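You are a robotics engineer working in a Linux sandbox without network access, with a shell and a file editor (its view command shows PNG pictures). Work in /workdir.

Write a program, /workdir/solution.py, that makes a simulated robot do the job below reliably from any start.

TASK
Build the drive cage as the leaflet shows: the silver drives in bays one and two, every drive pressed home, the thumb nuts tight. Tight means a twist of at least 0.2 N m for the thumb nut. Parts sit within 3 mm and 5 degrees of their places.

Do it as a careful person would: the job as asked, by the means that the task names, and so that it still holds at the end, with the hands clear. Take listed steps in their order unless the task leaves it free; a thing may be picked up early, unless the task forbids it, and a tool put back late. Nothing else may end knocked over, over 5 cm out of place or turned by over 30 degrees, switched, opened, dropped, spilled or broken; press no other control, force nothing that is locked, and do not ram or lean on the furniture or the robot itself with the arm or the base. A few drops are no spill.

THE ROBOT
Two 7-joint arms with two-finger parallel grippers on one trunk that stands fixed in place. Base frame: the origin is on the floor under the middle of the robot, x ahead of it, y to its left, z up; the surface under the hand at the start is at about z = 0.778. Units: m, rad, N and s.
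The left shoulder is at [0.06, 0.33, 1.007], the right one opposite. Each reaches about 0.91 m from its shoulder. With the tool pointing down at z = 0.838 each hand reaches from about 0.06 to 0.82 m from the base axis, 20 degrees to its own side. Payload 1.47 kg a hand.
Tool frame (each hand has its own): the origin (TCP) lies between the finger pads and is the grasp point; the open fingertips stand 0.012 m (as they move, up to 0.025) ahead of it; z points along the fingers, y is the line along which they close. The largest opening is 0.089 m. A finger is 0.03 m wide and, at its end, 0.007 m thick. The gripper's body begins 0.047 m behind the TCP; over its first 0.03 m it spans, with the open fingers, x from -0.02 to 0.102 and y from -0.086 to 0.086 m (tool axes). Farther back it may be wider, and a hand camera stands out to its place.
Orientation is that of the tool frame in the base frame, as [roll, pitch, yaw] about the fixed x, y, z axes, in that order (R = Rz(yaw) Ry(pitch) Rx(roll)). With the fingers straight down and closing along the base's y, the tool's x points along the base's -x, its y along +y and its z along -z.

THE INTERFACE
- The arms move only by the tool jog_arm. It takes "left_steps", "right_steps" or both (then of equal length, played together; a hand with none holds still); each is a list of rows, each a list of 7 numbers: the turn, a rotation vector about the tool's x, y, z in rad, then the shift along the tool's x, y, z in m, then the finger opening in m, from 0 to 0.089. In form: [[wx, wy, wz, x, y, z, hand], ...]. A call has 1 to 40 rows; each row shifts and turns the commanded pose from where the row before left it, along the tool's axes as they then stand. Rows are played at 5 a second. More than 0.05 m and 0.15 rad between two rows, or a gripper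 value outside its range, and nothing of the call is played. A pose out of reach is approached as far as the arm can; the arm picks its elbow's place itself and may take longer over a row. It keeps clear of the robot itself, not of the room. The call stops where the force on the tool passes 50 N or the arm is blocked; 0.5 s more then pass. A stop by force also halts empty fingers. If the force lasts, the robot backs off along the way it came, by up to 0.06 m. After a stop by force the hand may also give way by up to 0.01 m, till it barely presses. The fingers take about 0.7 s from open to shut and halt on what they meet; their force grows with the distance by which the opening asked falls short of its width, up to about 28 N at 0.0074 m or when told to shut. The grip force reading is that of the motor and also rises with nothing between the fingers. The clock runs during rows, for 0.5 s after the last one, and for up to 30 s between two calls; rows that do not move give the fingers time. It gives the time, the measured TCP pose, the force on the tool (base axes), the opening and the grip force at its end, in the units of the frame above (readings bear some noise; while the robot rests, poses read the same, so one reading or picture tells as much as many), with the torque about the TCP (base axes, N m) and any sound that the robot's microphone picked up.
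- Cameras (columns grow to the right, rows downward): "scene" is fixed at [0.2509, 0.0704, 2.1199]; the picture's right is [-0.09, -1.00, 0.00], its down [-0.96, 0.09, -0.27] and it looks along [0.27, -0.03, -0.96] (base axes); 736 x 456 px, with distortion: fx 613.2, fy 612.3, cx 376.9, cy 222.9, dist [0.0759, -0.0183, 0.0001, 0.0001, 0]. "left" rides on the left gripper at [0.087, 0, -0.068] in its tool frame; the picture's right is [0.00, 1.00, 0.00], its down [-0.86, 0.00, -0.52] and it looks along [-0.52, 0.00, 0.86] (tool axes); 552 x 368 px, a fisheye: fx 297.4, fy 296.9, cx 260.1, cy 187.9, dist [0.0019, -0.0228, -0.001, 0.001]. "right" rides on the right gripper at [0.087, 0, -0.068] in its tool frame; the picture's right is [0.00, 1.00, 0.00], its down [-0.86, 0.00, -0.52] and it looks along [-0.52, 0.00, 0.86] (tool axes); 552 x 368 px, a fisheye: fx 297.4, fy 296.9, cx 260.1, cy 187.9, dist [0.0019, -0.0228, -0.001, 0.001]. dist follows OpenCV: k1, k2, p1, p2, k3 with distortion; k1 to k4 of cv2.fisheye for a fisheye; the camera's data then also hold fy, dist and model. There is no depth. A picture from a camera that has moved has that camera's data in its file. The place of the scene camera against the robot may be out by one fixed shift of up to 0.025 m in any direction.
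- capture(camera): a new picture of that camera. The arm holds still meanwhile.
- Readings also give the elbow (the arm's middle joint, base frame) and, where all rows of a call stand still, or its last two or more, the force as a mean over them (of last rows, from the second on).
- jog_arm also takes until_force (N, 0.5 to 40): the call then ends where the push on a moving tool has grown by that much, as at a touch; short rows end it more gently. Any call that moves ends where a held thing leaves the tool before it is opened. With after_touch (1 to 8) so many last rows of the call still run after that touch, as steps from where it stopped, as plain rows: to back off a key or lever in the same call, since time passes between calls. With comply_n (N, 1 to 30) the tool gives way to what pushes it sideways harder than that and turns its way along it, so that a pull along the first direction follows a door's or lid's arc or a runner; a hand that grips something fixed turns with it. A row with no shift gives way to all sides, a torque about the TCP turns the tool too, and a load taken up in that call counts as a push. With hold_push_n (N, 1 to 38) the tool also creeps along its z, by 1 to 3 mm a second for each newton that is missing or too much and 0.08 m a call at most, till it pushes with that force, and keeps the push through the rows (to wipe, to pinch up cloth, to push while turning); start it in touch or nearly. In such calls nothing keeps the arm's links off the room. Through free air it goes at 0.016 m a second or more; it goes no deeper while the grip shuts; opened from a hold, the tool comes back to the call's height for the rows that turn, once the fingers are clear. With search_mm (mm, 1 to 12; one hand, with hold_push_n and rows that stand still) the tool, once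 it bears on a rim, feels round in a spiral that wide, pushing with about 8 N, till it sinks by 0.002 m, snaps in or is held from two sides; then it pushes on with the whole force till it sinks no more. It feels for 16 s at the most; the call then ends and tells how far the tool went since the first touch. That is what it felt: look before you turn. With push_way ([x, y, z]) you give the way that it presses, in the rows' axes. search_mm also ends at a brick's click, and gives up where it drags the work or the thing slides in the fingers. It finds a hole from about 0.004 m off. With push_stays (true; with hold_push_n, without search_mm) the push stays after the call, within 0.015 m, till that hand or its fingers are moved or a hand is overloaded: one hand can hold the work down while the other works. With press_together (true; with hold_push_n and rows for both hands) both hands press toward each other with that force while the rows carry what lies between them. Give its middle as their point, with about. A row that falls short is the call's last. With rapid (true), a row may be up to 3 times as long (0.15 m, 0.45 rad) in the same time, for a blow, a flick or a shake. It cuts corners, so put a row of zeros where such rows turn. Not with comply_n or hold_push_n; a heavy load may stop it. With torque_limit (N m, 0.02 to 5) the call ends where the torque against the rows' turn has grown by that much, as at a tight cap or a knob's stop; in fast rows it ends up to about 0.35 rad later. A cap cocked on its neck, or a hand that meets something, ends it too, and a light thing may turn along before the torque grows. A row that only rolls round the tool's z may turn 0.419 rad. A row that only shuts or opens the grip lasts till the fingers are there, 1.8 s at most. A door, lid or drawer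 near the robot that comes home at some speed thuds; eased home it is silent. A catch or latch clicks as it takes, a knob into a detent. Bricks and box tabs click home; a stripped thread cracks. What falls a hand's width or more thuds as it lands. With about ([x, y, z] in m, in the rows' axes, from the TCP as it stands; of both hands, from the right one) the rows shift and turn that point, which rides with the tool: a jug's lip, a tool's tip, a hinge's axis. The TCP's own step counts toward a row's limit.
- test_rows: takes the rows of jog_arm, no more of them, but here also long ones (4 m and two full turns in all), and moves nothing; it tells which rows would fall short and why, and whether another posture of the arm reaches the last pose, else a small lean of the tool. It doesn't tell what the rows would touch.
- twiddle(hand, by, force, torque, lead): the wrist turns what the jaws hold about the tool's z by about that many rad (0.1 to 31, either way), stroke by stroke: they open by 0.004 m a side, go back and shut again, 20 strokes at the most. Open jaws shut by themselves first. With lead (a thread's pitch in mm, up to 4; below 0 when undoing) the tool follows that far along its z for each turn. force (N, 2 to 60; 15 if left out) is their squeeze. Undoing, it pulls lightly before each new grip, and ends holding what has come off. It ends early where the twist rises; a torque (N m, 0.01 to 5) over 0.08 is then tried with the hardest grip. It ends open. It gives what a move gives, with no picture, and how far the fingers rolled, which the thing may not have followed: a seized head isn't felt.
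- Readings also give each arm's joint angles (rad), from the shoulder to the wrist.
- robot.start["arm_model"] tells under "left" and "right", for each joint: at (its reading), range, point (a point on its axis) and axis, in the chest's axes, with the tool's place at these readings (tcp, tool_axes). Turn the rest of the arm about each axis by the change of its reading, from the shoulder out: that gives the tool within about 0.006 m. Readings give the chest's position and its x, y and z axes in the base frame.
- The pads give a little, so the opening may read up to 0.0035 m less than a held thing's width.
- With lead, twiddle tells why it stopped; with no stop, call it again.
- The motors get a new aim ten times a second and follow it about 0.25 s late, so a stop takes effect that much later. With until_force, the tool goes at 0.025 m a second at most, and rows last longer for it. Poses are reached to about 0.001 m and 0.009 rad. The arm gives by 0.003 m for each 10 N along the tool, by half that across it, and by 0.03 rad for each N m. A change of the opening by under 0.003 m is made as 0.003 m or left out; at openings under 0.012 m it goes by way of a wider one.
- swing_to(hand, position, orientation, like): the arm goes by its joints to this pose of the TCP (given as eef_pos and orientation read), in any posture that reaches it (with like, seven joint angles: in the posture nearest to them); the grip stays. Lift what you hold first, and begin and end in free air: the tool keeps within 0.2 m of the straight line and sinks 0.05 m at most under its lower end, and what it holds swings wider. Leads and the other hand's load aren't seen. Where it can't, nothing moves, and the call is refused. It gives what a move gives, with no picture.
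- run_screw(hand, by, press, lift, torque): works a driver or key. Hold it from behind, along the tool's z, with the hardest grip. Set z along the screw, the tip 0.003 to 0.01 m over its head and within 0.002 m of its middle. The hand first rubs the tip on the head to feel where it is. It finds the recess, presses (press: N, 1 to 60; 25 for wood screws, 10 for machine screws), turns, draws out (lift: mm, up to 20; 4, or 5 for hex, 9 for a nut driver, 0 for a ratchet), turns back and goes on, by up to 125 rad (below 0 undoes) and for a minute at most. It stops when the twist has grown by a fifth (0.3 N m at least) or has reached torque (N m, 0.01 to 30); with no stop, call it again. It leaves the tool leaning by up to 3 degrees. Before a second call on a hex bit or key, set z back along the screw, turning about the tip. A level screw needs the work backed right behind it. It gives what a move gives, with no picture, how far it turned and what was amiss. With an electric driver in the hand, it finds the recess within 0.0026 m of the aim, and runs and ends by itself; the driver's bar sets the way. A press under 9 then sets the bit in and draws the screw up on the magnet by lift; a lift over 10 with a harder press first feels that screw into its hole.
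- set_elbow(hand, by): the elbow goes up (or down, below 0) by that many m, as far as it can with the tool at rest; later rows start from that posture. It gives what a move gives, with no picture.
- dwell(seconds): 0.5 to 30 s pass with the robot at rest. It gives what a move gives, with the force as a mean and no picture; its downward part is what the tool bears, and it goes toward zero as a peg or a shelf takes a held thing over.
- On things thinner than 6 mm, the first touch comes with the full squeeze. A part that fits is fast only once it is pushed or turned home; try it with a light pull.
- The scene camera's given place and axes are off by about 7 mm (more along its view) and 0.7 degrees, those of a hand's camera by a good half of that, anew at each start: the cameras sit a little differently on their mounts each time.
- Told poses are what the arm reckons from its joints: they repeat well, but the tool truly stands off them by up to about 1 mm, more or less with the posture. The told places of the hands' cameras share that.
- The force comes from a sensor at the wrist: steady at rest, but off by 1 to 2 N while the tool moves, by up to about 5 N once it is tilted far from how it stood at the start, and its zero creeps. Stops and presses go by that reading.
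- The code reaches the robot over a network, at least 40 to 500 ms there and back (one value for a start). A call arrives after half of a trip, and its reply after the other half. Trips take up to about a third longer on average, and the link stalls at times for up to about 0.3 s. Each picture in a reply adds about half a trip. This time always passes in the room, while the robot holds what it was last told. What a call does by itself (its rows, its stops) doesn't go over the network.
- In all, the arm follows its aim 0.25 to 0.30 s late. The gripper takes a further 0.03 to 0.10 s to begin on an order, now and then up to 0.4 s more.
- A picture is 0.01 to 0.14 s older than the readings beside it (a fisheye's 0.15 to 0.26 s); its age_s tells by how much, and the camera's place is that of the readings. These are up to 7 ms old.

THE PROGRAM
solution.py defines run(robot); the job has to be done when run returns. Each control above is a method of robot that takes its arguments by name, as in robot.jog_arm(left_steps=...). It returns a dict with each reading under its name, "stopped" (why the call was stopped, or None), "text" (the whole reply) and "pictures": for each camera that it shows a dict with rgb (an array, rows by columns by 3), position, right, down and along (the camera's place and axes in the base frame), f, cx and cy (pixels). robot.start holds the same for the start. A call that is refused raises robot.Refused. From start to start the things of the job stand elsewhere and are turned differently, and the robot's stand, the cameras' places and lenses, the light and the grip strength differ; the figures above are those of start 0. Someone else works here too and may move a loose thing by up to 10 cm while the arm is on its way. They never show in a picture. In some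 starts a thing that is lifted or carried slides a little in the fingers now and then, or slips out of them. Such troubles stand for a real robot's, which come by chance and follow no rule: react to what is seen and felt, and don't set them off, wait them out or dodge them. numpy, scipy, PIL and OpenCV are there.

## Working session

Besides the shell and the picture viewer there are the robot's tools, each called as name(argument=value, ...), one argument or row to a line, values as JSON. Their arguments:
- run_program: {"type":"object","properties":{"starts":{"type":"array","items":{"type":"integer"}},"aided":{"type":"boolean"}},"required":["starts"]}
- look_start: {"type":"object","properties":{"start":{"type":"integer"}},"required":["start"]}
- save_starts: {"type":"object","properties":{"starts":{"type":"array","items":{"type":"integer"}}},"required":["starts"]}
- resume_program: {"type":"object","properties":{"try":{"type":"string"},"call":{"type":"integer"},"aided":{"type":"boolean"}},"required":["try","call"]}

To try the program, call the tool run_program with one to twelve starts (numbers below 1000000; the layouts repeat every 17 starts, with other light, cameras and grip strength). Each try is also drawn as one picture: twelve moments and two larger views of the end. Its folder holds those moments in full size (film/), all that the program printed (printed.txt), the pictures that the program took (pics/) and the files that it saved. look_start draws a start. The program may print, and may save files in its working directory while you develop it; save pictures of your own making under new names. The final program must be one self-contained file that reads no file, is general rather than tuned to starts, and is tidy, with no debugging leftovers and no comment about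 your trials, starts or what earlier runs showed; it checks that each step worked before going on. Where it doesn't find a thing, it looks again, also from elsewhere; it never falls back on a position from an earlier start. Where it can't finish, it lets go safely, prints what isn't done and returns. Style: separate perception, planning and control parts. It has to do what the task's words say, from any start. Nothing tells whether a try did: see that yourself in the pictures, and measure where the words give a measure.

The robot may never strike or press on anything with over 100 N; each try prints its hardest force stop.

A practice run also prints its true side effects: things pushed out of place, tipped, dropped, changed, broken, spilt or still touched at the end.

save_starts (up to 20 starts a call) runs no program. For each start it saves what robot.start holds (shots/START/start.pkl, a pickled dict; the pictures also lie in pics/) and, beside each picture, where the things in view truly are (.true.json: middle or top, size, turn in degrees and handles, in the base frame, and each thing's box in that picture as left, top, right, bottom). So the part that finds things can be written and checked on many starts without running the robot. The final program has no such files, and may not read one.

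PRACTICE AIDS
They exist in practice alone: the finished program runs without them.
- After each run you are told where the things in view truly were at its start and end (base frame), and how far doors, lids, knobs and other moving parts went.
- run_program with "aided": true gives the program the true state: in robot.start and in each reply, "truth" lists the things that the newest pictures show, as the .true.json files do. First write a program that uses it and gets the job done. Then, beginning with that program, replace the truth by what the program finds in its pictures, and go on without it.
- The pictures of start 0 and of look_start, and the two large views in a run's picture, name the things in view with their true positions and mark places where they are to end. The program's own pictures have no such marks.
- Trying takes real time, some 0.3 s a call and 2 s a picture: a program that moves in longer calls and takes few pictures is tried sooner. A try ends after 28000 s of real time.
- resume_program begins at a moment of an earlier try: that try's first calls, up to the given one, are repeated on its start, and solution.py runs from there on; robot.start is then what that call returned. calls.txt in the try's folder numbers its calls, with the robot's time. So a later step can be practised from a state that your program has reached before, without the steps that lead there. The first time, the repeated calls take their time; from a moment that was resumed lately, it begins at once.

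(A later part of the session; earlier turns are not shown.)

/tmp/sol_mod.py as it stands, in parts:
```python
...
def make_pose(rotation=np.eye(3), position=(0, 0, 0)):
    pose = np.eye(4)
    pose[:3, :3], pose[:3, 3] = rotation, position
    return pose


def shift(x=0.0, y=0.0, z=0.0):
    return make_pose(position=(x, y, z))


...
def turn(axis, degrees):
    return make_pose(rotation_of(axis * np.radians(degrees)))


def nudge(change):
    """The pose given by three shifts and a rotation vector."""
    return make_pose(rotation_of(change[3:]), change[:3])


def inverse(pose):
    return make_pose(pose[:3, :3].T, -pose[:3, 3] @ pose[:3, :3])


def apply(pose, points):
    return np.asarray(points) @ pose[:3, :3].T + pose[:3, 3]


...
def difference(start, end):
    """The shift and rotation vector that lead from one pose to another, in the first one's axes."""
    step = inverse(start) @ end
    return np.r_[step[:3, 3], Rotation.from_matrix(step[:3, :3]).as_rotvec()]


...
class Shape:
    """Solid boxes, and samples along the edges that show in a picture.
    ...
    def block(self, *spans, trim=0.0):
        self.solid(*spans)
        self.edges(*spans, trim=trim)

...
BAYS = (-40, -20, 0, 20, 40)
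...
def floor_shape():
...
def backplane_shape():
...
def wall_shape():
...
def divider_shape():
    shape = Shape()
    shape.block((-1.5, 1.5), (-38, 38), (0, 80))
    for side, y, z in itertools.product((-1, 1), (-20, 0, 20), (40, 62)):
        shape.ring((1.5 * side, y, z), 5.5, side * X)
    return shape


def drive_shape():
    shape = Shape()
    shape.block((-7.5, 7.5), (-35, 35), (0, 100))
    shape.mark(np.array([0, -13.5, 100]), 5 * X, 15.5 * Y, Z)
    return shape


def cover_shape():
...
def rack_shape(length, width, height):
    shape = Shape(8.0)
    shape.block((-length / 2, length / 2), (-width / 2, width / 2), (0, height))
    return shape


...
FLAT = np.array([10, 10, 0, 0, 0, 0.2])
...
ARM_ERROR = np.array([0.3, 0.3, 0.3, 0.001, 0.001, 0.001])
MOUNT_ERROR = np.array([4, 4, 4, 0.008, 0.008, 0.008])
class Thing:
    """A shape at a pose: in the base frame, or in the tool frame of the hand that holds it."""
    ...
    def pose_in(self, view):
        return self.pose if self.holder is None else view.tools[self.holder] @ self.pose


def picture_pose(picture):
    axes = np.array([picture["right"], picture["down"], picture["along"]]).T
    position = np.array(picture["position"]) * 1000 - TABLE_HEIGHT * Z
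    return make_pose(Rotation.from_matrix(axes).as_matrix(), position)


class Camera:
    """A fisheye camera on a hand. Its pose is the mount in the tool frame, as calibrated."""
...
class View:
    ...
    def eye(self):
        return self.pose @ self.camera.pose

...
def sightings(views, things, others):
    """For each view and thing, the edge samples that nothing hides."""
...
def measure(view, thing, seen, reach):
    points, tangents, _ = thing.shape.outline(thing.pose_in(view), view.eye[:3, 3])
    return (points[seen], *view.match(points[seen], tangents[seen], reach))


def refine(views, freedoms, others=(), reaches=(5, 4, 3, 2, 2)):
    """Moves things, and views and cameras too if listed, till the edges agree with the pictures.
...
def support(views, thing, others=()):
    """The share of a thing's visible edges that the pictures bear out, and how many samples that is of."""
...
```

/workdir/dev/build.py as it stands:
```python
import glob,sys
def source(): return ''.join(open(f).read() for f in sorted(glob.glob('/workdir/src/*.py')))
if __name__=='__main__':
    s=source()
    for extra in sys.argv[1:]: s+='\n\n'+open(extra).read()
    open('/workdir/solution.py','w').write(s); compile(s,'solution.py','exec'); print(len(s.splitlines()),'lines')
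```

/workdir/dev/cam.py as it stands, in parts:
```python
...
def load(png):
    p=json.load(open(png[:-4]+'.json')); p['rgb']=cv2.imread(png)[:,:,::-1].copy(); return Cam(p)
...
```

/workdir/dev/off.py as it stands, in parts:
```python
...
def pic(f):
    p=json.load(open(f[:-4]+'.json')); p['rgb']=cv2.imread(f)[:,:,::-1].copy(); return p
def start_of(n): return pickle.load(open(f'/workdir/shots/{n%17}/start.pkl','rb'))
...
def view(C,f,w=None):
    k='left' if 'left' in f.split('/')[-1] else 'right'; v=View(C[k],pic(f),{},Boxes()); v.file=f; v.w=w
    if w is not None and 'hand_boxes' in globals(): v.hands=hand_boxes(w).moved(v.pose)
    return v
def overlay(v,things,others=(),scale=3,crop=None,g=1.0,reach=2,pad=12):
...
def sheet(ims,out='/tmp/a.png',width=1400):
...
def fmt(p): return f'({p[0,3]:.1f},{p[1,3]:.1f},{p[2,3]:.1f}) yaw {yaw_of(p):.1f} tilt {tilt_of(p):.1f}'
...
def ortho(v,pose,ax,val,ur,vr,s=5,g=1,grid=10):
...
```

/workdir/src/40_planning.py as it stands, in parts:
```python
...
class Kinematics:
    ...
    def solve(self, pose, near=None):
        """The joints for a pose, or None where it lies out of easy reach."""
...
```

```bash
cd /workdir && cat >> dev/off.py <<'E'
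TOLD=make_pose(Rotation.from_matrix(np.array([[0,1,0],[-0.856,0,-0.517],[-0.517,0,0.856]]).T).as_matrix(),(86.8,0,-67.6))
def cams(n,run=None):
    s=start_of(n); return {k:Camera(k,p,picture_pose(p)@inverse(TOLD)) for k in ('left','right') for p in [pic(f'{run}/pics/000_{k}.png') if run else s['pictures'][k]]}
def mount_err(c): return difference(c.told_mount,c.pose)*[1,1,1,1e3,1e3,1e3]
E
cat > /tmp/t.py <<'E'
import sys; sys.path.insert(0,'/workdir/dev')
from off import *
R=pickle.load(open('runs/023_start0/rec.pkl','rb'))
print(np.mean([difference(TOLD,inverse(s['tools'][s['side']])@picture_pose(s['picture'])) for s in R['shots']],0)*[1,1,1,1e3,1e3,1e3])
C=cams(2); M=pickle.load(open('dev/mount2.pkl','rb'))
for k in C: C[k].pose=C[k].told_mount@nudge(M[k]*[1e3,1e3,1e3,1,1,1]); print(k,mount_err(C[k]))
V={int(f[-13:-10] if 'right' in f else f[-12:-9]):view(C,f,89) for f in sorted(glob.glob('runs/006_start2/pics/*_[lr]*.png')) if '000_' not in f}
V={k:v for k,v in V.items() if k<=70}
T={}
def add(n,sh,x,y,z,yaw): T[n]=Thing(n,sh,shift(x,y,z)@turn(Z,yaw))
add('floor',floor_shape(),547,38,0,-90); add('bp',backplane_shape(),662,52,10,-87); add('w0',wall_shape(),604,-145,4,-90); add('w1',wall_shape(),656,-145,4,90); add('cover',cover_shape(),481,-180,0,-97)
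for i in range(6): add(f'div{i}',divider_shape(),490,205+36*i,4,-90)
for i in range(5): add(f'dr{i}',drive_shape(),615,203+46*i,4,-90)
add('rw',rack_shape(166,88,24),630,-145,0,-90); add('rdiv',rack_shape(212,94,24),490,295,0,-90); add('rdr',rack_shape(226,92,29),615,295,0,-90)
t=time.time()
fr={t:FLAT for t in T.values()}; fr.update({v:ARM_ERROR for v in V.values()}); fr.update({c:MOUNT_ERROR for c in C.values()})
p0={k:v.pose for k,v in V.items()}
refine(list(V.values()),fr,reaches=(4,3,3,2,2,2)); print(time.time()-t)
for k in C: print(k,mount_err(C[k]))
print('view dev',np.std([difference(p0[k],V[k].pose) for k in V],0)*[1,1,1,1e3,1e3,1e3])
for n,t in T.items(): print(n,fmt(t.pose),support(list(V.values()),t,[o for o in T.values() if o is not t]))
pickle.dump(dict(T={n:t.pose for n,t in T.items()},V={k:(v.file,v.pose) for k,v in V.items()},C={k:c.pose for k,c in C.items()}),open('dev/fit2.pkl','wb'))
A=list(T.values())
def ov(k,ns,**kw): return overlay(V[k],[T[n] for n in ns],[t for t in A if t.name not in ns],**kw)
sheet([ov(57,['bp'],g=.8),ov(31,['cover'],scale=2.5),ov(25,['w0','w1','rw'],scale=2,g=.7),ov(53,['floor'],scale=2.5),ov(65,['dr1','dr2','dr3'],scale=2.5)])
E
python3 /tmp/t.py
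```

```text
[-0.43  0.1   0.11  0.22  1.74  0.15]
left [-0.88 -1.25  4.59 -6.93 -5.02 -0.18]
right [ 4.41 -0.16 -6.7  -0.07  6.36  1.12]
1.1872329711914062
left [-0.78 -0.66  4.47 -6.15 -5.47  1.01]
right [ 4.02 -0.01 -7.63 -1.35  8.03  1.95]
view dev [0.22 0.2  0.19 0.45 0.56 0.55]
floor (547.1,37.2,-0.0) yaw -90.3 tilt 0.0 (np.float64(0.6279851332693875), 4406)
bp (662.4,51.0,10.0) yaw -87.3 tilt 0.0 (np.float64(0.643051004457577), 3168)
w0 (603.7,-145.6,4.0) yaw -90.1 tilt 0.0 (np.float64(0.5580752844825118), 1299)
w1 (656.0,-145.7,4.0) yaw 90.0 tilt 0.0 (np.float64(0.5459021140402218), 1356)
cover (481.2,-180.9,0.0) yaw -96.8 tilt 0.0 (np.float64(0.7401225195949491), 2768)
div0 (490.5,204.3,4.0) yaw -90.0 tilt 0.0 (np.float64(0.47095689167268223), 1062)
div1 (490.6,240.2,4.0) yaw -90.1 tilt 0.0 (np.float64(0.4856628607796119), 850)
div2 (490.8,276.1,4.0) yaw -90.0 tilt 0.0 (np.float64(0.49078820616590635), 630)
div3 (491.0,311.8,4.0) yaw -90.0 tilt 0.0 (np.float64(0.542398461129317), 500)
div4 (490.6,347.8,4.0) yaw -90.0 tilt 0.0 (np.float64(0.487532163833894), 478)
div5 (490.6,383.8,4.0) yaw -90.0 tilt 0.0 (np.float64(0.5486705968562899), 308)
dr0 (615.0,202.2,4.0) yaw -90.2 tilt 0.0 (np.float64(0.6904444265107554), 657)
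dr1 (615.1,248.2,4.0) yaw -90.1 tilt 0.0 (np.float64(0.6624647675691955), 287)
dr2 (615.0,294.0,4.0) yaw -90.1 tilt 0.0 (np.float64(0.6102413187256533), 247)
dr3 (615.1,339.8,4.0) yaw -90.1 tilt 0.0 (np.float64(0.631449345536838), 233)
dr4 (615.2,385.7,4.0) yaw -90.4 tilt 0.0 (np.float64(0.6154625485808308), 175)
rw (628.9,-144.7,-0.0) yaw -90.1 tilt 0.0 (np.float64(0.4931669598139874), 659)
rdiv (491.3,292.9,-0.0) yaw -90.0 tilt 0.0 (np.float64(0.6916537219616895), 603)
rdr (615.3,294.3,0.0) yaw -90.0 tilt 0.0 (np.float64(0.7638569904560628), 698)
```

View /tmp/a.png

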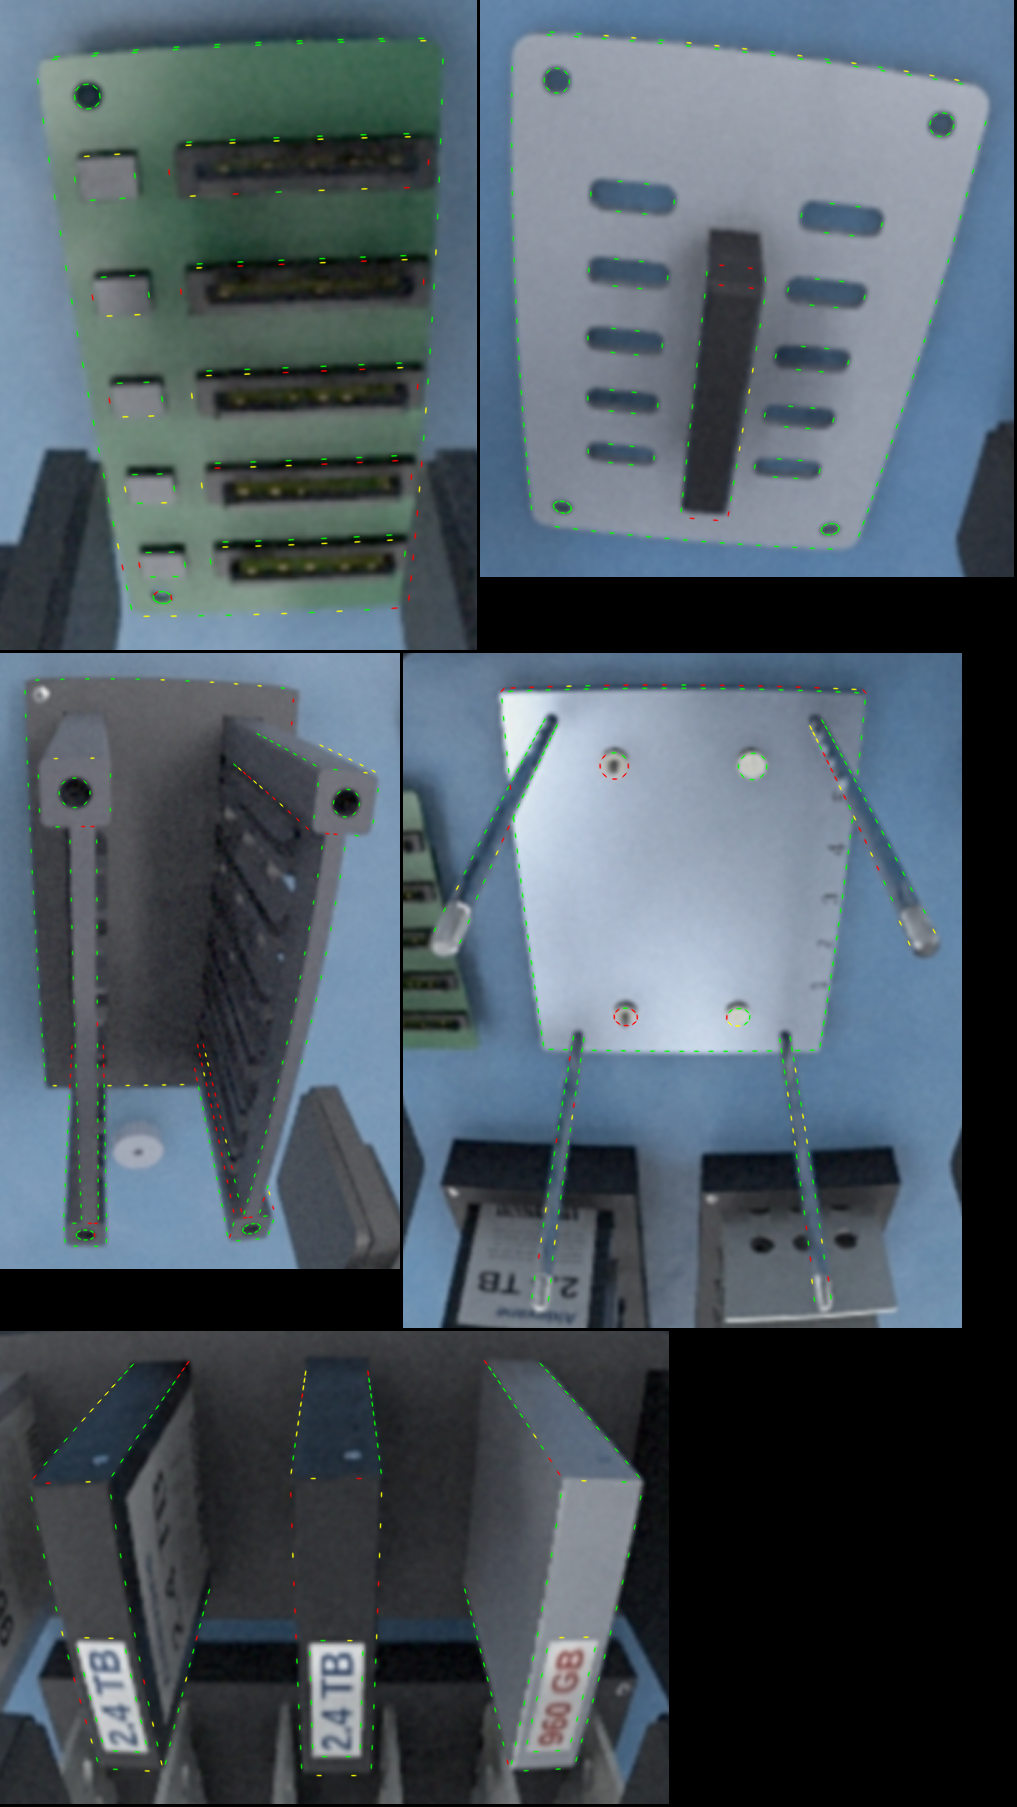

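```bash
cd /workdir && sed -i 's/,(86.8,0,-67.6))/,(86.8,0,-67.6))@nudge([-0.43,0.1,0.11,0.00022,0.00174,0.00015])/' dev/off.py && cat >> dev/off.py <<'E'
def audit(pairs,others=(),reach=3,fold=None,minn=25):
    """pairs: (views, thing). per straight edge (folded by symmetry): the shift in mm that fits best"""
    G={}
    for views,th in pairs:
        S=th.shape.samples
        for v,_,seen in sightings(views,[th],[o for o in others if o is not th]):
            P,off,st,g=measure(v,th,seen,reach); g=g@th.pose_in(v)[:3,:3]
            for s,o,w,gi in zip(S[seen],off,st,g):
                a=np.abs(s[3:6]).argmax()
                if abs(s[3+a])<0.999: continue
                p=s[:3].copy(); gi=gi.copy(); p[a]=0
                for k in (fold or ()):
                    if p[k]<0: p[k]*=-1; gi[k]*=-1
                if s[12]: G.setdefault(('post',abs(s[12])),[]).append((o,w,np.array([np.linalg.norm(gi)*-np.sign(s[12])*np.sign(gi@np.cross(s[:3]-apply(inverse(th.pose_in(v)),v.eye[:3,3]),s[3:6])*(1 if not fold else 0) or 1),0,0]))); continue
                G.setdefault(('xyz'[a],*np.round(p,1)),[]).append((o,w,gi))
    for k,L in sorted(G.items(),key=str):
        if len(L)<minn or k[0]=='post': continue
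        o,w,g=(np.array(x) for x in zip(*L)); x=np.zeros(3)
        for sc in (2,1,0.7,0.7):
            ww=w/(1+((o-g@x)/sc)**2); H=g.T*ww@g+np.eye(3)*3; x=np.linalg.solve(H,g.T@(ww*o))
        print('  ',k[0],np.array(k[1:]),'n',len(L),'str %.2f in %.2f'%(w.mean(),(w*np.exp(-((o-g@x)/1.2)**2)).mean()),'shift',np.round(x,1)+0,'sd',np.round(np.sqrt(np.diag(np.linalg.inv(H)))*(np.array(list('xyz'))!=k[0]),1))
def load2():
    D=pickle.load(open('/workdir/dev/fit2.pkl','rb')); C=cams(2); V={}
    for k in C: C[k].pose=D['C'][k]
    for k,(f,p) in D['V'].items(): V[k]=view(C,f,89); V[k].pose=p
    sh=dict(floor=floor_shape,bp=backplane_shape,w=wall_shape,cover=cover_shape,div=divider_shape,dr=drive_shape,rw=lambda:rack_shape(166,88,24),rdiv=lambda:rack_shape(212,94,24),rdr=lambda:rack_shape(226,92,29))
    return C,V,{n:Thing(n,sh[n.rstrip('0123456789')](),p) for n,p in D['T'].items()}
E
python3 /tmp/t.py >/dev/null; cat > /tmp/t2.py <<'E'
import sys; sys.path.insert(0,'/workdir/dev')
from off import *
C,V,T=load2(); vs=list(V.values()); A=list(T.values())
for n,f in (('floor',(0,1)),('w',(0,)),('div',(0,1)),('dr',(0,)),('rw',(0,1)),('rdiv',(0,1)),('rdr',(0,1))):
    print(n); audit([(vs,t) for k,t in T.items() if k.rstrip('0123456789')==n],A,fold=f,minn=40)
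bp=T['bp'].pose; cv=T['cover'].pose; g=lambda *k:[V[i] for i in k]
sheet([ortho(g(55,57,60),bp,'z',z,(-60,12),(-32,32),s=6,g=.7) for z in (3,5,10)]+[ortho(V[57],bp,'x',-40,(-32,32),(-5,25),s=6,g=.7),ortho(V[34],cv,'y',6,(-45,45),(0,35),s=5),ortho(V[34],cv,'z',29,(-45,45),(-15,15),s=5),ortho(V[27],T['w0'].pose,'y',4,(-75,75),(15,115),s=4.5,g=.6),ortho(V[18],T['w1'].pose,'y',-1,(-75,75),(15,115),s=4.5,g=.6)])
E
python3 /tmp/t2.py
```

```text
floor
   x [ 0.  17.5 10. ] n 68 str 0.74 in 0.67 shift [ 0.   0.1 -0.6] sd [0.  0.1 0.3]
   x [ 0.  26.5 10. ] n 65 str 0.76 in 0.65 shift [ 0.  -0.2 -0.7] sd [0.  0.1 0.3]
   x [ 0. 58.  0.] n 225 str 0.89 in 0.67 shift [ 0.  -1.3  0.1] sd [0.  0.1 0.3]
   x [ 0. 58.  4.] n 782 str 0.88 in 0.81 shift [0.  0.1 0.7] sd [0.  0.  0.1]
   y [47.5  0.  10. ] n 65 str 0.89 in 0.78 shift [ 0.1  0.  -0.4] sd [0.1 0.  0.3]
   y [56.5  0.  10. ] n 66 str 0.78 in 0.72 shift [-0.1  0.  -0.3] sd [0.1 0.  0.3]
   y [76.  0.  0.] n 158 str 0.90 in 0.59 shift [-1.6  0.  -1. ] sd [0.2 0.  0.4]
   y [76.  0.  4.] n 602 str 0.88 in 0.83 shift [0.  0.  1.2] sd [0.  0.  0.1]
w
   x [  0.  -1. 110.] n 371 str 0.81 in 0.74 shift [ 0.   0.1 -0.1] sd [0.  0.  0.1]
   x [  0.   -6.5 110. ] n 65 str 0.85 in 0.74 shift [ 0.   0.2 -0.3] sd [0.  0.1 0.2]
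   x [  0.   4. 110.] n 376 str 0.90 in 0.84 shift [ 0.  -0.3  0. ] sd [0.  0.  0.1]
   x [  0.    6.5 110. ] n 63 str 0.90 in 0.83 shift [ 0.   0.1 -0.1] sd [0.  0.1 0.2]
   y [ 59.5   0.  110. ] n 98 str 0.27 in 0.25 shift [ 0.1  0.  -0.1] sd [0.1 0.  0.2]
   y [ 72.5   0.  110. ] n 63 str 0.75 in 0.67 shift [0. 0. 0.] sd [0.1 0.  0.2]
   z [59.5 -1.   0. ] n 94 str 0.46 in 0.37 shift [0.  0.1 0. ] sd [0.2 0.3 0. ]
   z [59.5 -6.5  0. ] n 221 str 0.76 in 0.55 shift [0.4 0.2 0. ] sd [0.1 0.1 0. ]
   z [59.5  4.   0. ] n 174 str 0.58 in 0.30 shift [ 1.  -0.9  0. ] sd [0.2 0.2 0. ]
   z [59.5  6.5  0. ] n 352 str 0.65 in 0.45 shift [0.8 0.2 0. ] sd [0.1 0.1 0. ]
   z [72.5 -6.5  0. ] n 225 str 0.73 in 0.60 shift [-0.9  0.4  0. ] sd [0.1 0.1 0. ]
   z [72.5  6.5  0. ] n 299 str 0.79 in 0.74 shift [-0.5 -0.2  0. ] sd [0.1 0.1 0. ]
div
   y [ 1.5  0.  34.5] n 69 str 0.91 in 0.71 shift [0.3 0.  0.2] sd [0.2 0.  0.4]
   y [ 1.5  0.  45.5] n 74 str 0.82 in 0.68 shift [-0.3  0.  -0.4] sd [0.2 0.  0.3]
   y [ 1.5  0.  56.5] n 93 str 0.34 in 0.13 shift [-0.1  0.  -0.1] sd [0.3 0.  0.5]
   y [ 1.5  0.  67.5] n 98 str 0.33 in 0.12 shift [ 0.5  0.  -0.3] sd [0.3 0.  0.4]
   y [ 1.5  0.  80. ] n 881 str 0.98 in 0.91 shift [ 0.1  0.  -0.1] sd [0.  0.  0.1]
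   z [ 1.5 14.5  0. ] n 113 str 0.25 in 0.17 shift [ 0.2 -0.1  0. ] sd [0.3 0.3 0. ]
   z [ 1.5 25.5  0. ] n 116 str 0.30 in 0.20 shift [ 0.  -0.2  0. ] sd [0.3 0.2 0. ]
   z [ 1.5 38.   0. ] n 971 str 0.82 in 0.64 shift [0.  0.3 0. ] sd [0.1 0.  0. ]
   z [1.5 5.5 0. ] n 110 str 0.23 in 0.15 shift [0. 0. 0.] sd [0.2 0.3 0. ]
dr
   x [  0. -29. 100.] n 47 str 0.88 in 0.83 shift [ 0.  -0.1  0.1] sd [0.  0.1 0.2]
   x [  0. -35. 100.] n 47 str 0.92 in 0.74 shift [ 0.   0.5 -0.3] sd [0.  0.1 0.2]
   x [  0.   2. 100.] n 42 str 0.87 in 0.83 shift [ 0.  -0.8 -0.1] sd [0.  0.1 0.2]
   y [  5.   0. 100.] n 214 str 0.96 in 0.75 shift [0.1 0.  0.2] sd [0.1 0.  0.1]
   y [  7.5   0.  100. ] n 470 str 0.91 in 0.69 shift [-0.3  0.  -0.3] sd [0.  0.  0.1]
   z [  7.5 -35.    0. ] n 365 str 0.81 in 0.68 shift [-0.1  0.1  0. ] sd [0.1 0.  0. ]
   z [ 7.5 35.   0. ] n 378 str 0.84 in 0.75 shift [ 0.  -0.1  0. ] sd [0.1 0.1 0. ]
rw
   x [ 0. 44.  0.] n 79 str 0.91 in 0.65 shift [0.  0.1 0.2] sd [0.  0.2 0.4]
   x [ 0. 44. 24.] n 276 str 0.67 in 0.31 shift [ 0.   0.5 -0.5] sd [0.  0.1 0.4]
   y [83.  0.  0.] n 72 str 0.97 in 0.96 shift [0.1 0.  0.2] sd [0.2 0.  0.4]
   y [83.  0. 24.] n 178 str 0.79 in 0.57 shift [0.3 0.  0.4] sd [0.1 0.  0.2]
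   z [83. 44.  0.] n 54 str 0.87 in 0.53 shift [-0.1  0.6  0. ] sd [0.3 0.2 0. ]
rdiv
   x [ 0. 47.  0.] n 86 str 0.92 in 0.87 shift [ 0.  -0.1 -0.1] sd [0.  0.2 0.4]
   x [ 0. 47. 24.] n 248 str 0.93 in 0.71 shift [0.  0.7 0.8] sd [0.  0.1 0.2]
   y [106.   0.   0.] n 93 str 0.97 in 0.94 shift [-0.4  0.  -0.3] sd [0.3 0.  0.3]
   y [106.   0.  24.] n 126 str 0.87 in 0.66 shift [ 0.3  0.  -0.1] sd [0.2 0.  0.2]
   z [106.  47.   0.] n 53 str 0.84 in 0.55 shift [0.5 0.4 0. ] sd [0.4 0.2 0. ]
rdr
   x [ 0. 46. 29.] n 310 str 0.82 in 0.74 shift [0.  0.  0.4] sd [0.  0.1 0.2]
   y [113.   0.   0.] n 127 str 0.93 in 0.89 shift [-0.1  0.  -0.4] sd [0.3 0.  0.3]
   y [113.   0.  29.] n 149 str 0.81 in 0.68 shift [0.2 0.  0.5] sd [0.1 0.  0.2]
   z [113.  46.   0.] n 84 str 0.95 in 0.86 shift [-0.3  0.   0. ] sd [0.3 0.1 0. ]
```

View /tmp/a.png

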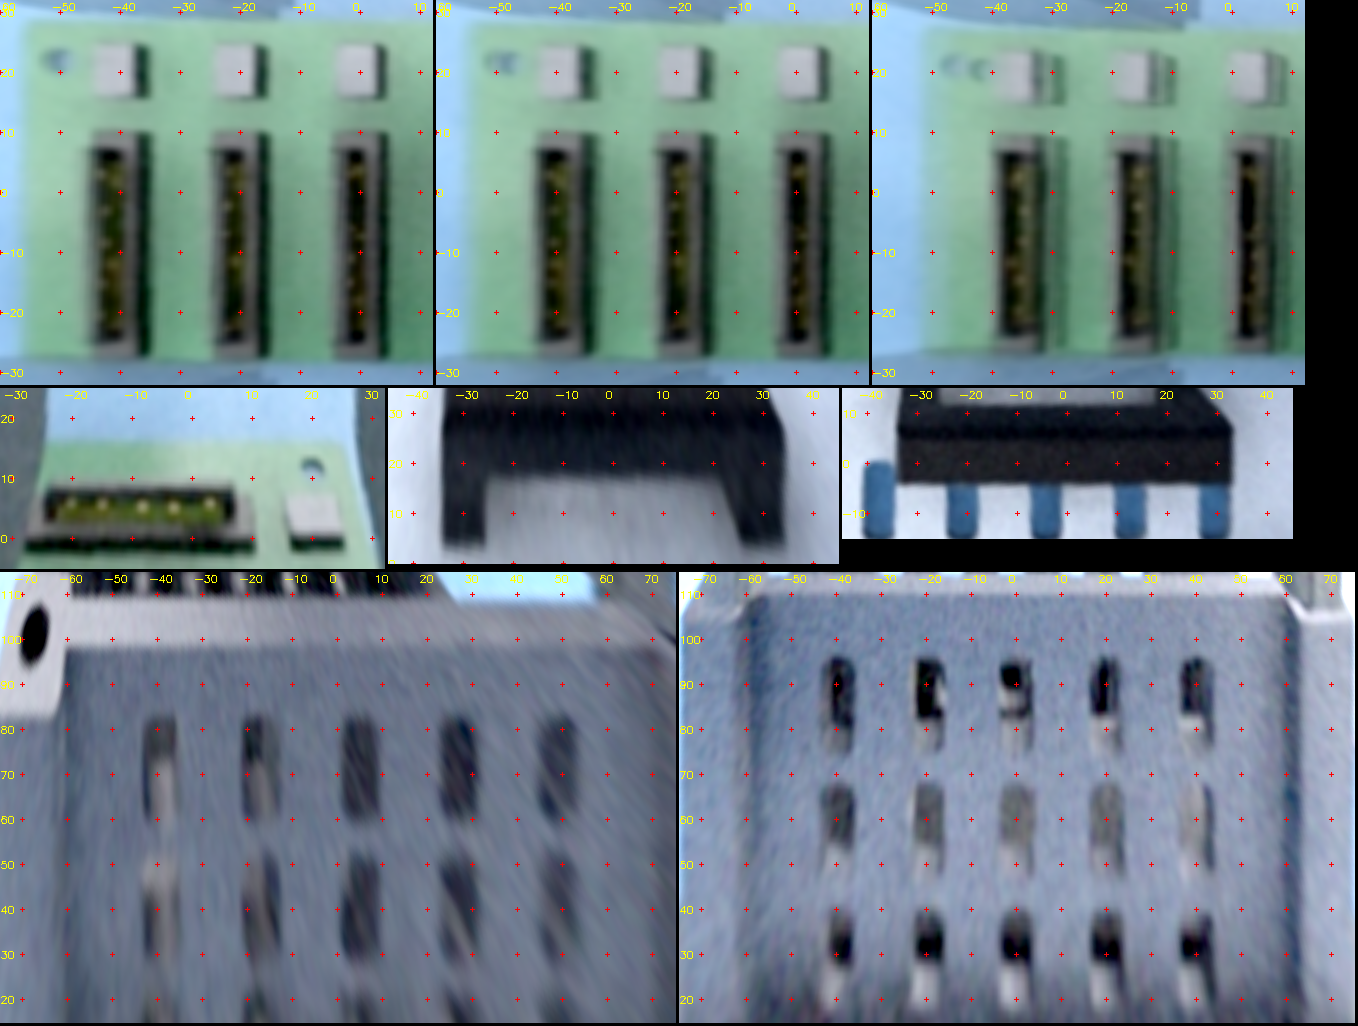

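```bash
cd /workdir && cat > /tmp/t2.py <<'E'
import sys; sys.path.insert(0,'/workdir/dev')
from off import *
C,V,T=load2(); vs=list(V.values()); A=list(T.values())
def bp():
    s=Shape(4); s.block((-58,58),(-29,29),(0,1.6))
    for x in BAYS:
        s.block((x-4,x+4),(-27,11),(1.6,4)); s.block((x-1.5,x+1.5),(-24,8),(4,10)); s.block((x-3.5,x+3.5),(16,25),(1.6,3.6))
    return s
T['bp'].shape=bp(); print('bp'); audit([(vs,T['bp'])],A,fold=(0,),minn=90)
s=Shape(3); s.block((-76, 76), (-52, 52), (0, 3), trim=5); s.block((-35,35),(-6,6),(21,29))
for x in (-31,31): s.block((x-4,x+4),(-6,6),(3,21))
T['cover'].shape=s; print('cover'); audit([(vs,T['cover'])],A,fold=(0,1),minn=40)
fl=T['floor'].pose
L=lambda f:view(C,f)
a=L('runs/012_start2/pics/179_left.png'); b=L('runs/015_start2/pics/272_right.png')
sheet([ortho(V[53],T['div0'].pose,'x',1.5,(-42,42),(10,85),s=4),ortho(V[27],T['w1'].pose,'y',5,(-75,75),(30,115),s=4.5,g=.6),ortho(V[20],T['w0'].pose,'y',5,(-75,75),(15,115),s=4,g=.6),ortho(V[62],T['dr0'].pose,'x',7.5,(-40,40),(20,105),s=4),ortho(V[53],T['dr0'].pose,'x',7.5,(-40,40),(20,105),s=4),ortho(V[40],fl,'y',-58,(-10,80),(-8,14),s=6),ortho(V[57],fl,'y',22,(-70,-35),(0,25),s=8),cv2.resize(cv2.imread('runs/006_start2/pics/040_right.png')[80:180,220:440],None,fx=3,fy=3,interpolation=2)])
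E
python3 /tmp/t2.py
```

```text
bp
   x [  0. -27.   4.] n 161 str 0.72 in 0.56 shift [ 0.  -1.   0.1] sd [0.  0.1 0.4]
   x [  0. -29.   0.] n 200 str 0.74 in 0.63 shift [0.  0.2 0. ] sd [0.  0.2 0.4]
   x [  0.  -29.    1.6] n 462 str 0.80 in 0.68 shift [ 0.   0.1 -0.7] sd [0.  0.1 0.2]
   x [ 0. 11.  4.] n 151 str 0.81 in 0.72 shift [ 0.  -0.8 -0.9] sd [0.  0.1 0.3]
   x [ 0.  16.   3.6] n 155 str 0.64 in 0.55 shift [0.  0.1 0.6] sd [0.  0.1 0.3]
   x [ 0.  25.   3.6] n 155 str 0.63 in 0.27 shift [0.  0.3 1.5] sd [0.  0.2 0.4]
   x [ 0.  29.   1.6] n 451 str 0.83 in 0.79 shift [ 0.   0.  -0.3] sd [0.  0.1 0.2]
   y [ 1.5  0.  10. ] n 268 str 0.83 in 0.51 shift [-0.9  0.  -0.6] sd [0.1 0.  0.2]
   y [1.5 0.  4. ] n 101 str 0.73 in 0.46 shift [-0.4  0.  -0.6] sd [0.3 0.  0.4]
   y [16.   0.   1.6] n 150 str 0.92 in 0.88 shift [-0.1  0.  -0.1] sd [0.2 0.  0.3]
   y [16.  0.  4.] n 243 str 0.87 in 0.73 shift [-0.4  0.  -1.5] sd [0.1 0.  0.2]
   y [18.5  0.  10. ] n 269 str 0.84 in 0.57 shift [ 1.   0.  -0.9] sd [0.1 0.  0.1]
   y [18.5  0.   4. ] n 126 str 0.72 in 0.35 shift [ 0.4  0.  -0.6] sd [0.2 0.  0.3]
   y [21.5  0.  10. ] n 270 str 0.88 in 0.50 shift [-0.9  0.  -0.6] sd [0.1 0.  0.2]
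   y [21.5  0.   4. ] n 94 str 0.70 in 0.43 shift [-0.3  0.   0. ] sd [0.2 0.  0.5]
   y [24.   0.   1.6] n 117 str 0.95 in 0.93 shift [ 0.1  0.  -0.1] sd [0.2 0.  0.3]
   y [24.  0.  4.] n 215 str 0.89 in 0.78 shift [ 0.3  0.  -1.7] sd [0.1 0.  0.2]
   y [36.   0.   1.6] n 169 str 0.93 in 0.90 shift [-0.1  0.  -0.1] sd [0.2 0.  0.2]
   y [36.  0.  4.] n 270 str 0.87 in 0.67 shift [-0.4  0.  -1.3] sd [0.1 0.  0.2]
   y [38.5  0.  10. ] n 258 str 0.84 in 0.57 shift [ 1.   0.  -0.5] sd [0.1 0.  0.2]
   y [38.5  0.   4. ] n 136 str 0.79 in 0.42 shift [ 0.3  0.  -0.4] sd [0.2 0.  0.3]
   y [4.  0.  1.6] n 125 str 0.95 in 0.93 shift [0.1 0.  0.1] sd [0.2 0.  0.3]
   y [4. 0. 4.] n 235 str 0.89 in 0.75 shift [ 0.3  0.  -1.6] sd [0.1 0.  0.2]
   y [41.5  0.  10. ] n 259 str 0.88 in 0.54 shift [-0.9  0.  -0.5] sd [0.1 0.  0.2]
   y [41.5  0.   4. ] n 93 str 0.65 in 0.41 shift [-0.2  0.  -0.1] sd [0.2 0.  0.5]
   y [44.   0.   1.6] n 116 str 0.96 in 0.94 shift [0.1 0.  0.1] sd [0.2 0.  0.3]
   y [44.  0.  4.] n 217 str 0.89 in 0.81 shift [ 0.4  0.  -1.3] sd [0.1 0.  0.2]
   y [58.  0.  0.] n 160 str 0.84 in 0.75 shift [0.  0.  0.8] sd [0.1 0.  0.3]
   y [58.   0.   1.6] n 449 str 0.86 in 0.78 shift [ 0.   0.  -0.5] sd [0.1 0.  0.1]
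cover
   x [ 0. 52.  0.] n 254 str 0.98 in 0.91 shift [ 0.  -0.2  2. ] sd [0.  0.1 0.3]
   x [ 0. 52.  3.] n 1091 str 0.95 in 0.93 shift [ 0.   0.1 -0.1] sd [0.  0.  0.1]
   x [ 0.  6. 21.] n 273 str 0.70 in 0.47 shift [ 0.   0.1 -3. ] sd [0.  0.2 0.3]
   x [ 0.  6. 29.] n 518 str 0.81 in 0.62 shift [ 0.  -0.3 -1.9] sd [0.  0.1 0.1]
   x [0. 6. 3.] n 57 str 0.94 in 0.91 shift [ 0.  -0.3  0.1] sd [0.  0.2 0.4]
   y [35.  0. 21.] n 71 str 0.16 in 0.07 shift [-0.4  0.   0. ] sd [0.3 0.  0.6]
   y [35.  0. 29.] n 92 str 0.76 in 0.60 shift [-0.7  0.  -1.7] sd [0.2 0.  0.2]
   y [76.  0.  0.] n 266 str 0.95 in 0.91 shift [0.  0.  2.5] sd [0.1 0.  0.2]
   y [76.  0.  3.] n 781 str 0.95 in 0.93 shift [ 0.1  0.  -0.1] sd [0.  0.  0.1]
   z [27.  6.  0.] n 128 str 0.72 in 0.48 shift [-1.  -0.1  0. ] sd [0.2 0.2 0. ]
   z [35.  6.  0.] n 253 str 0.82 in 0.75 shift [-0.7 -0.2  0. ] sd [0.1 0.1 0. ]
```

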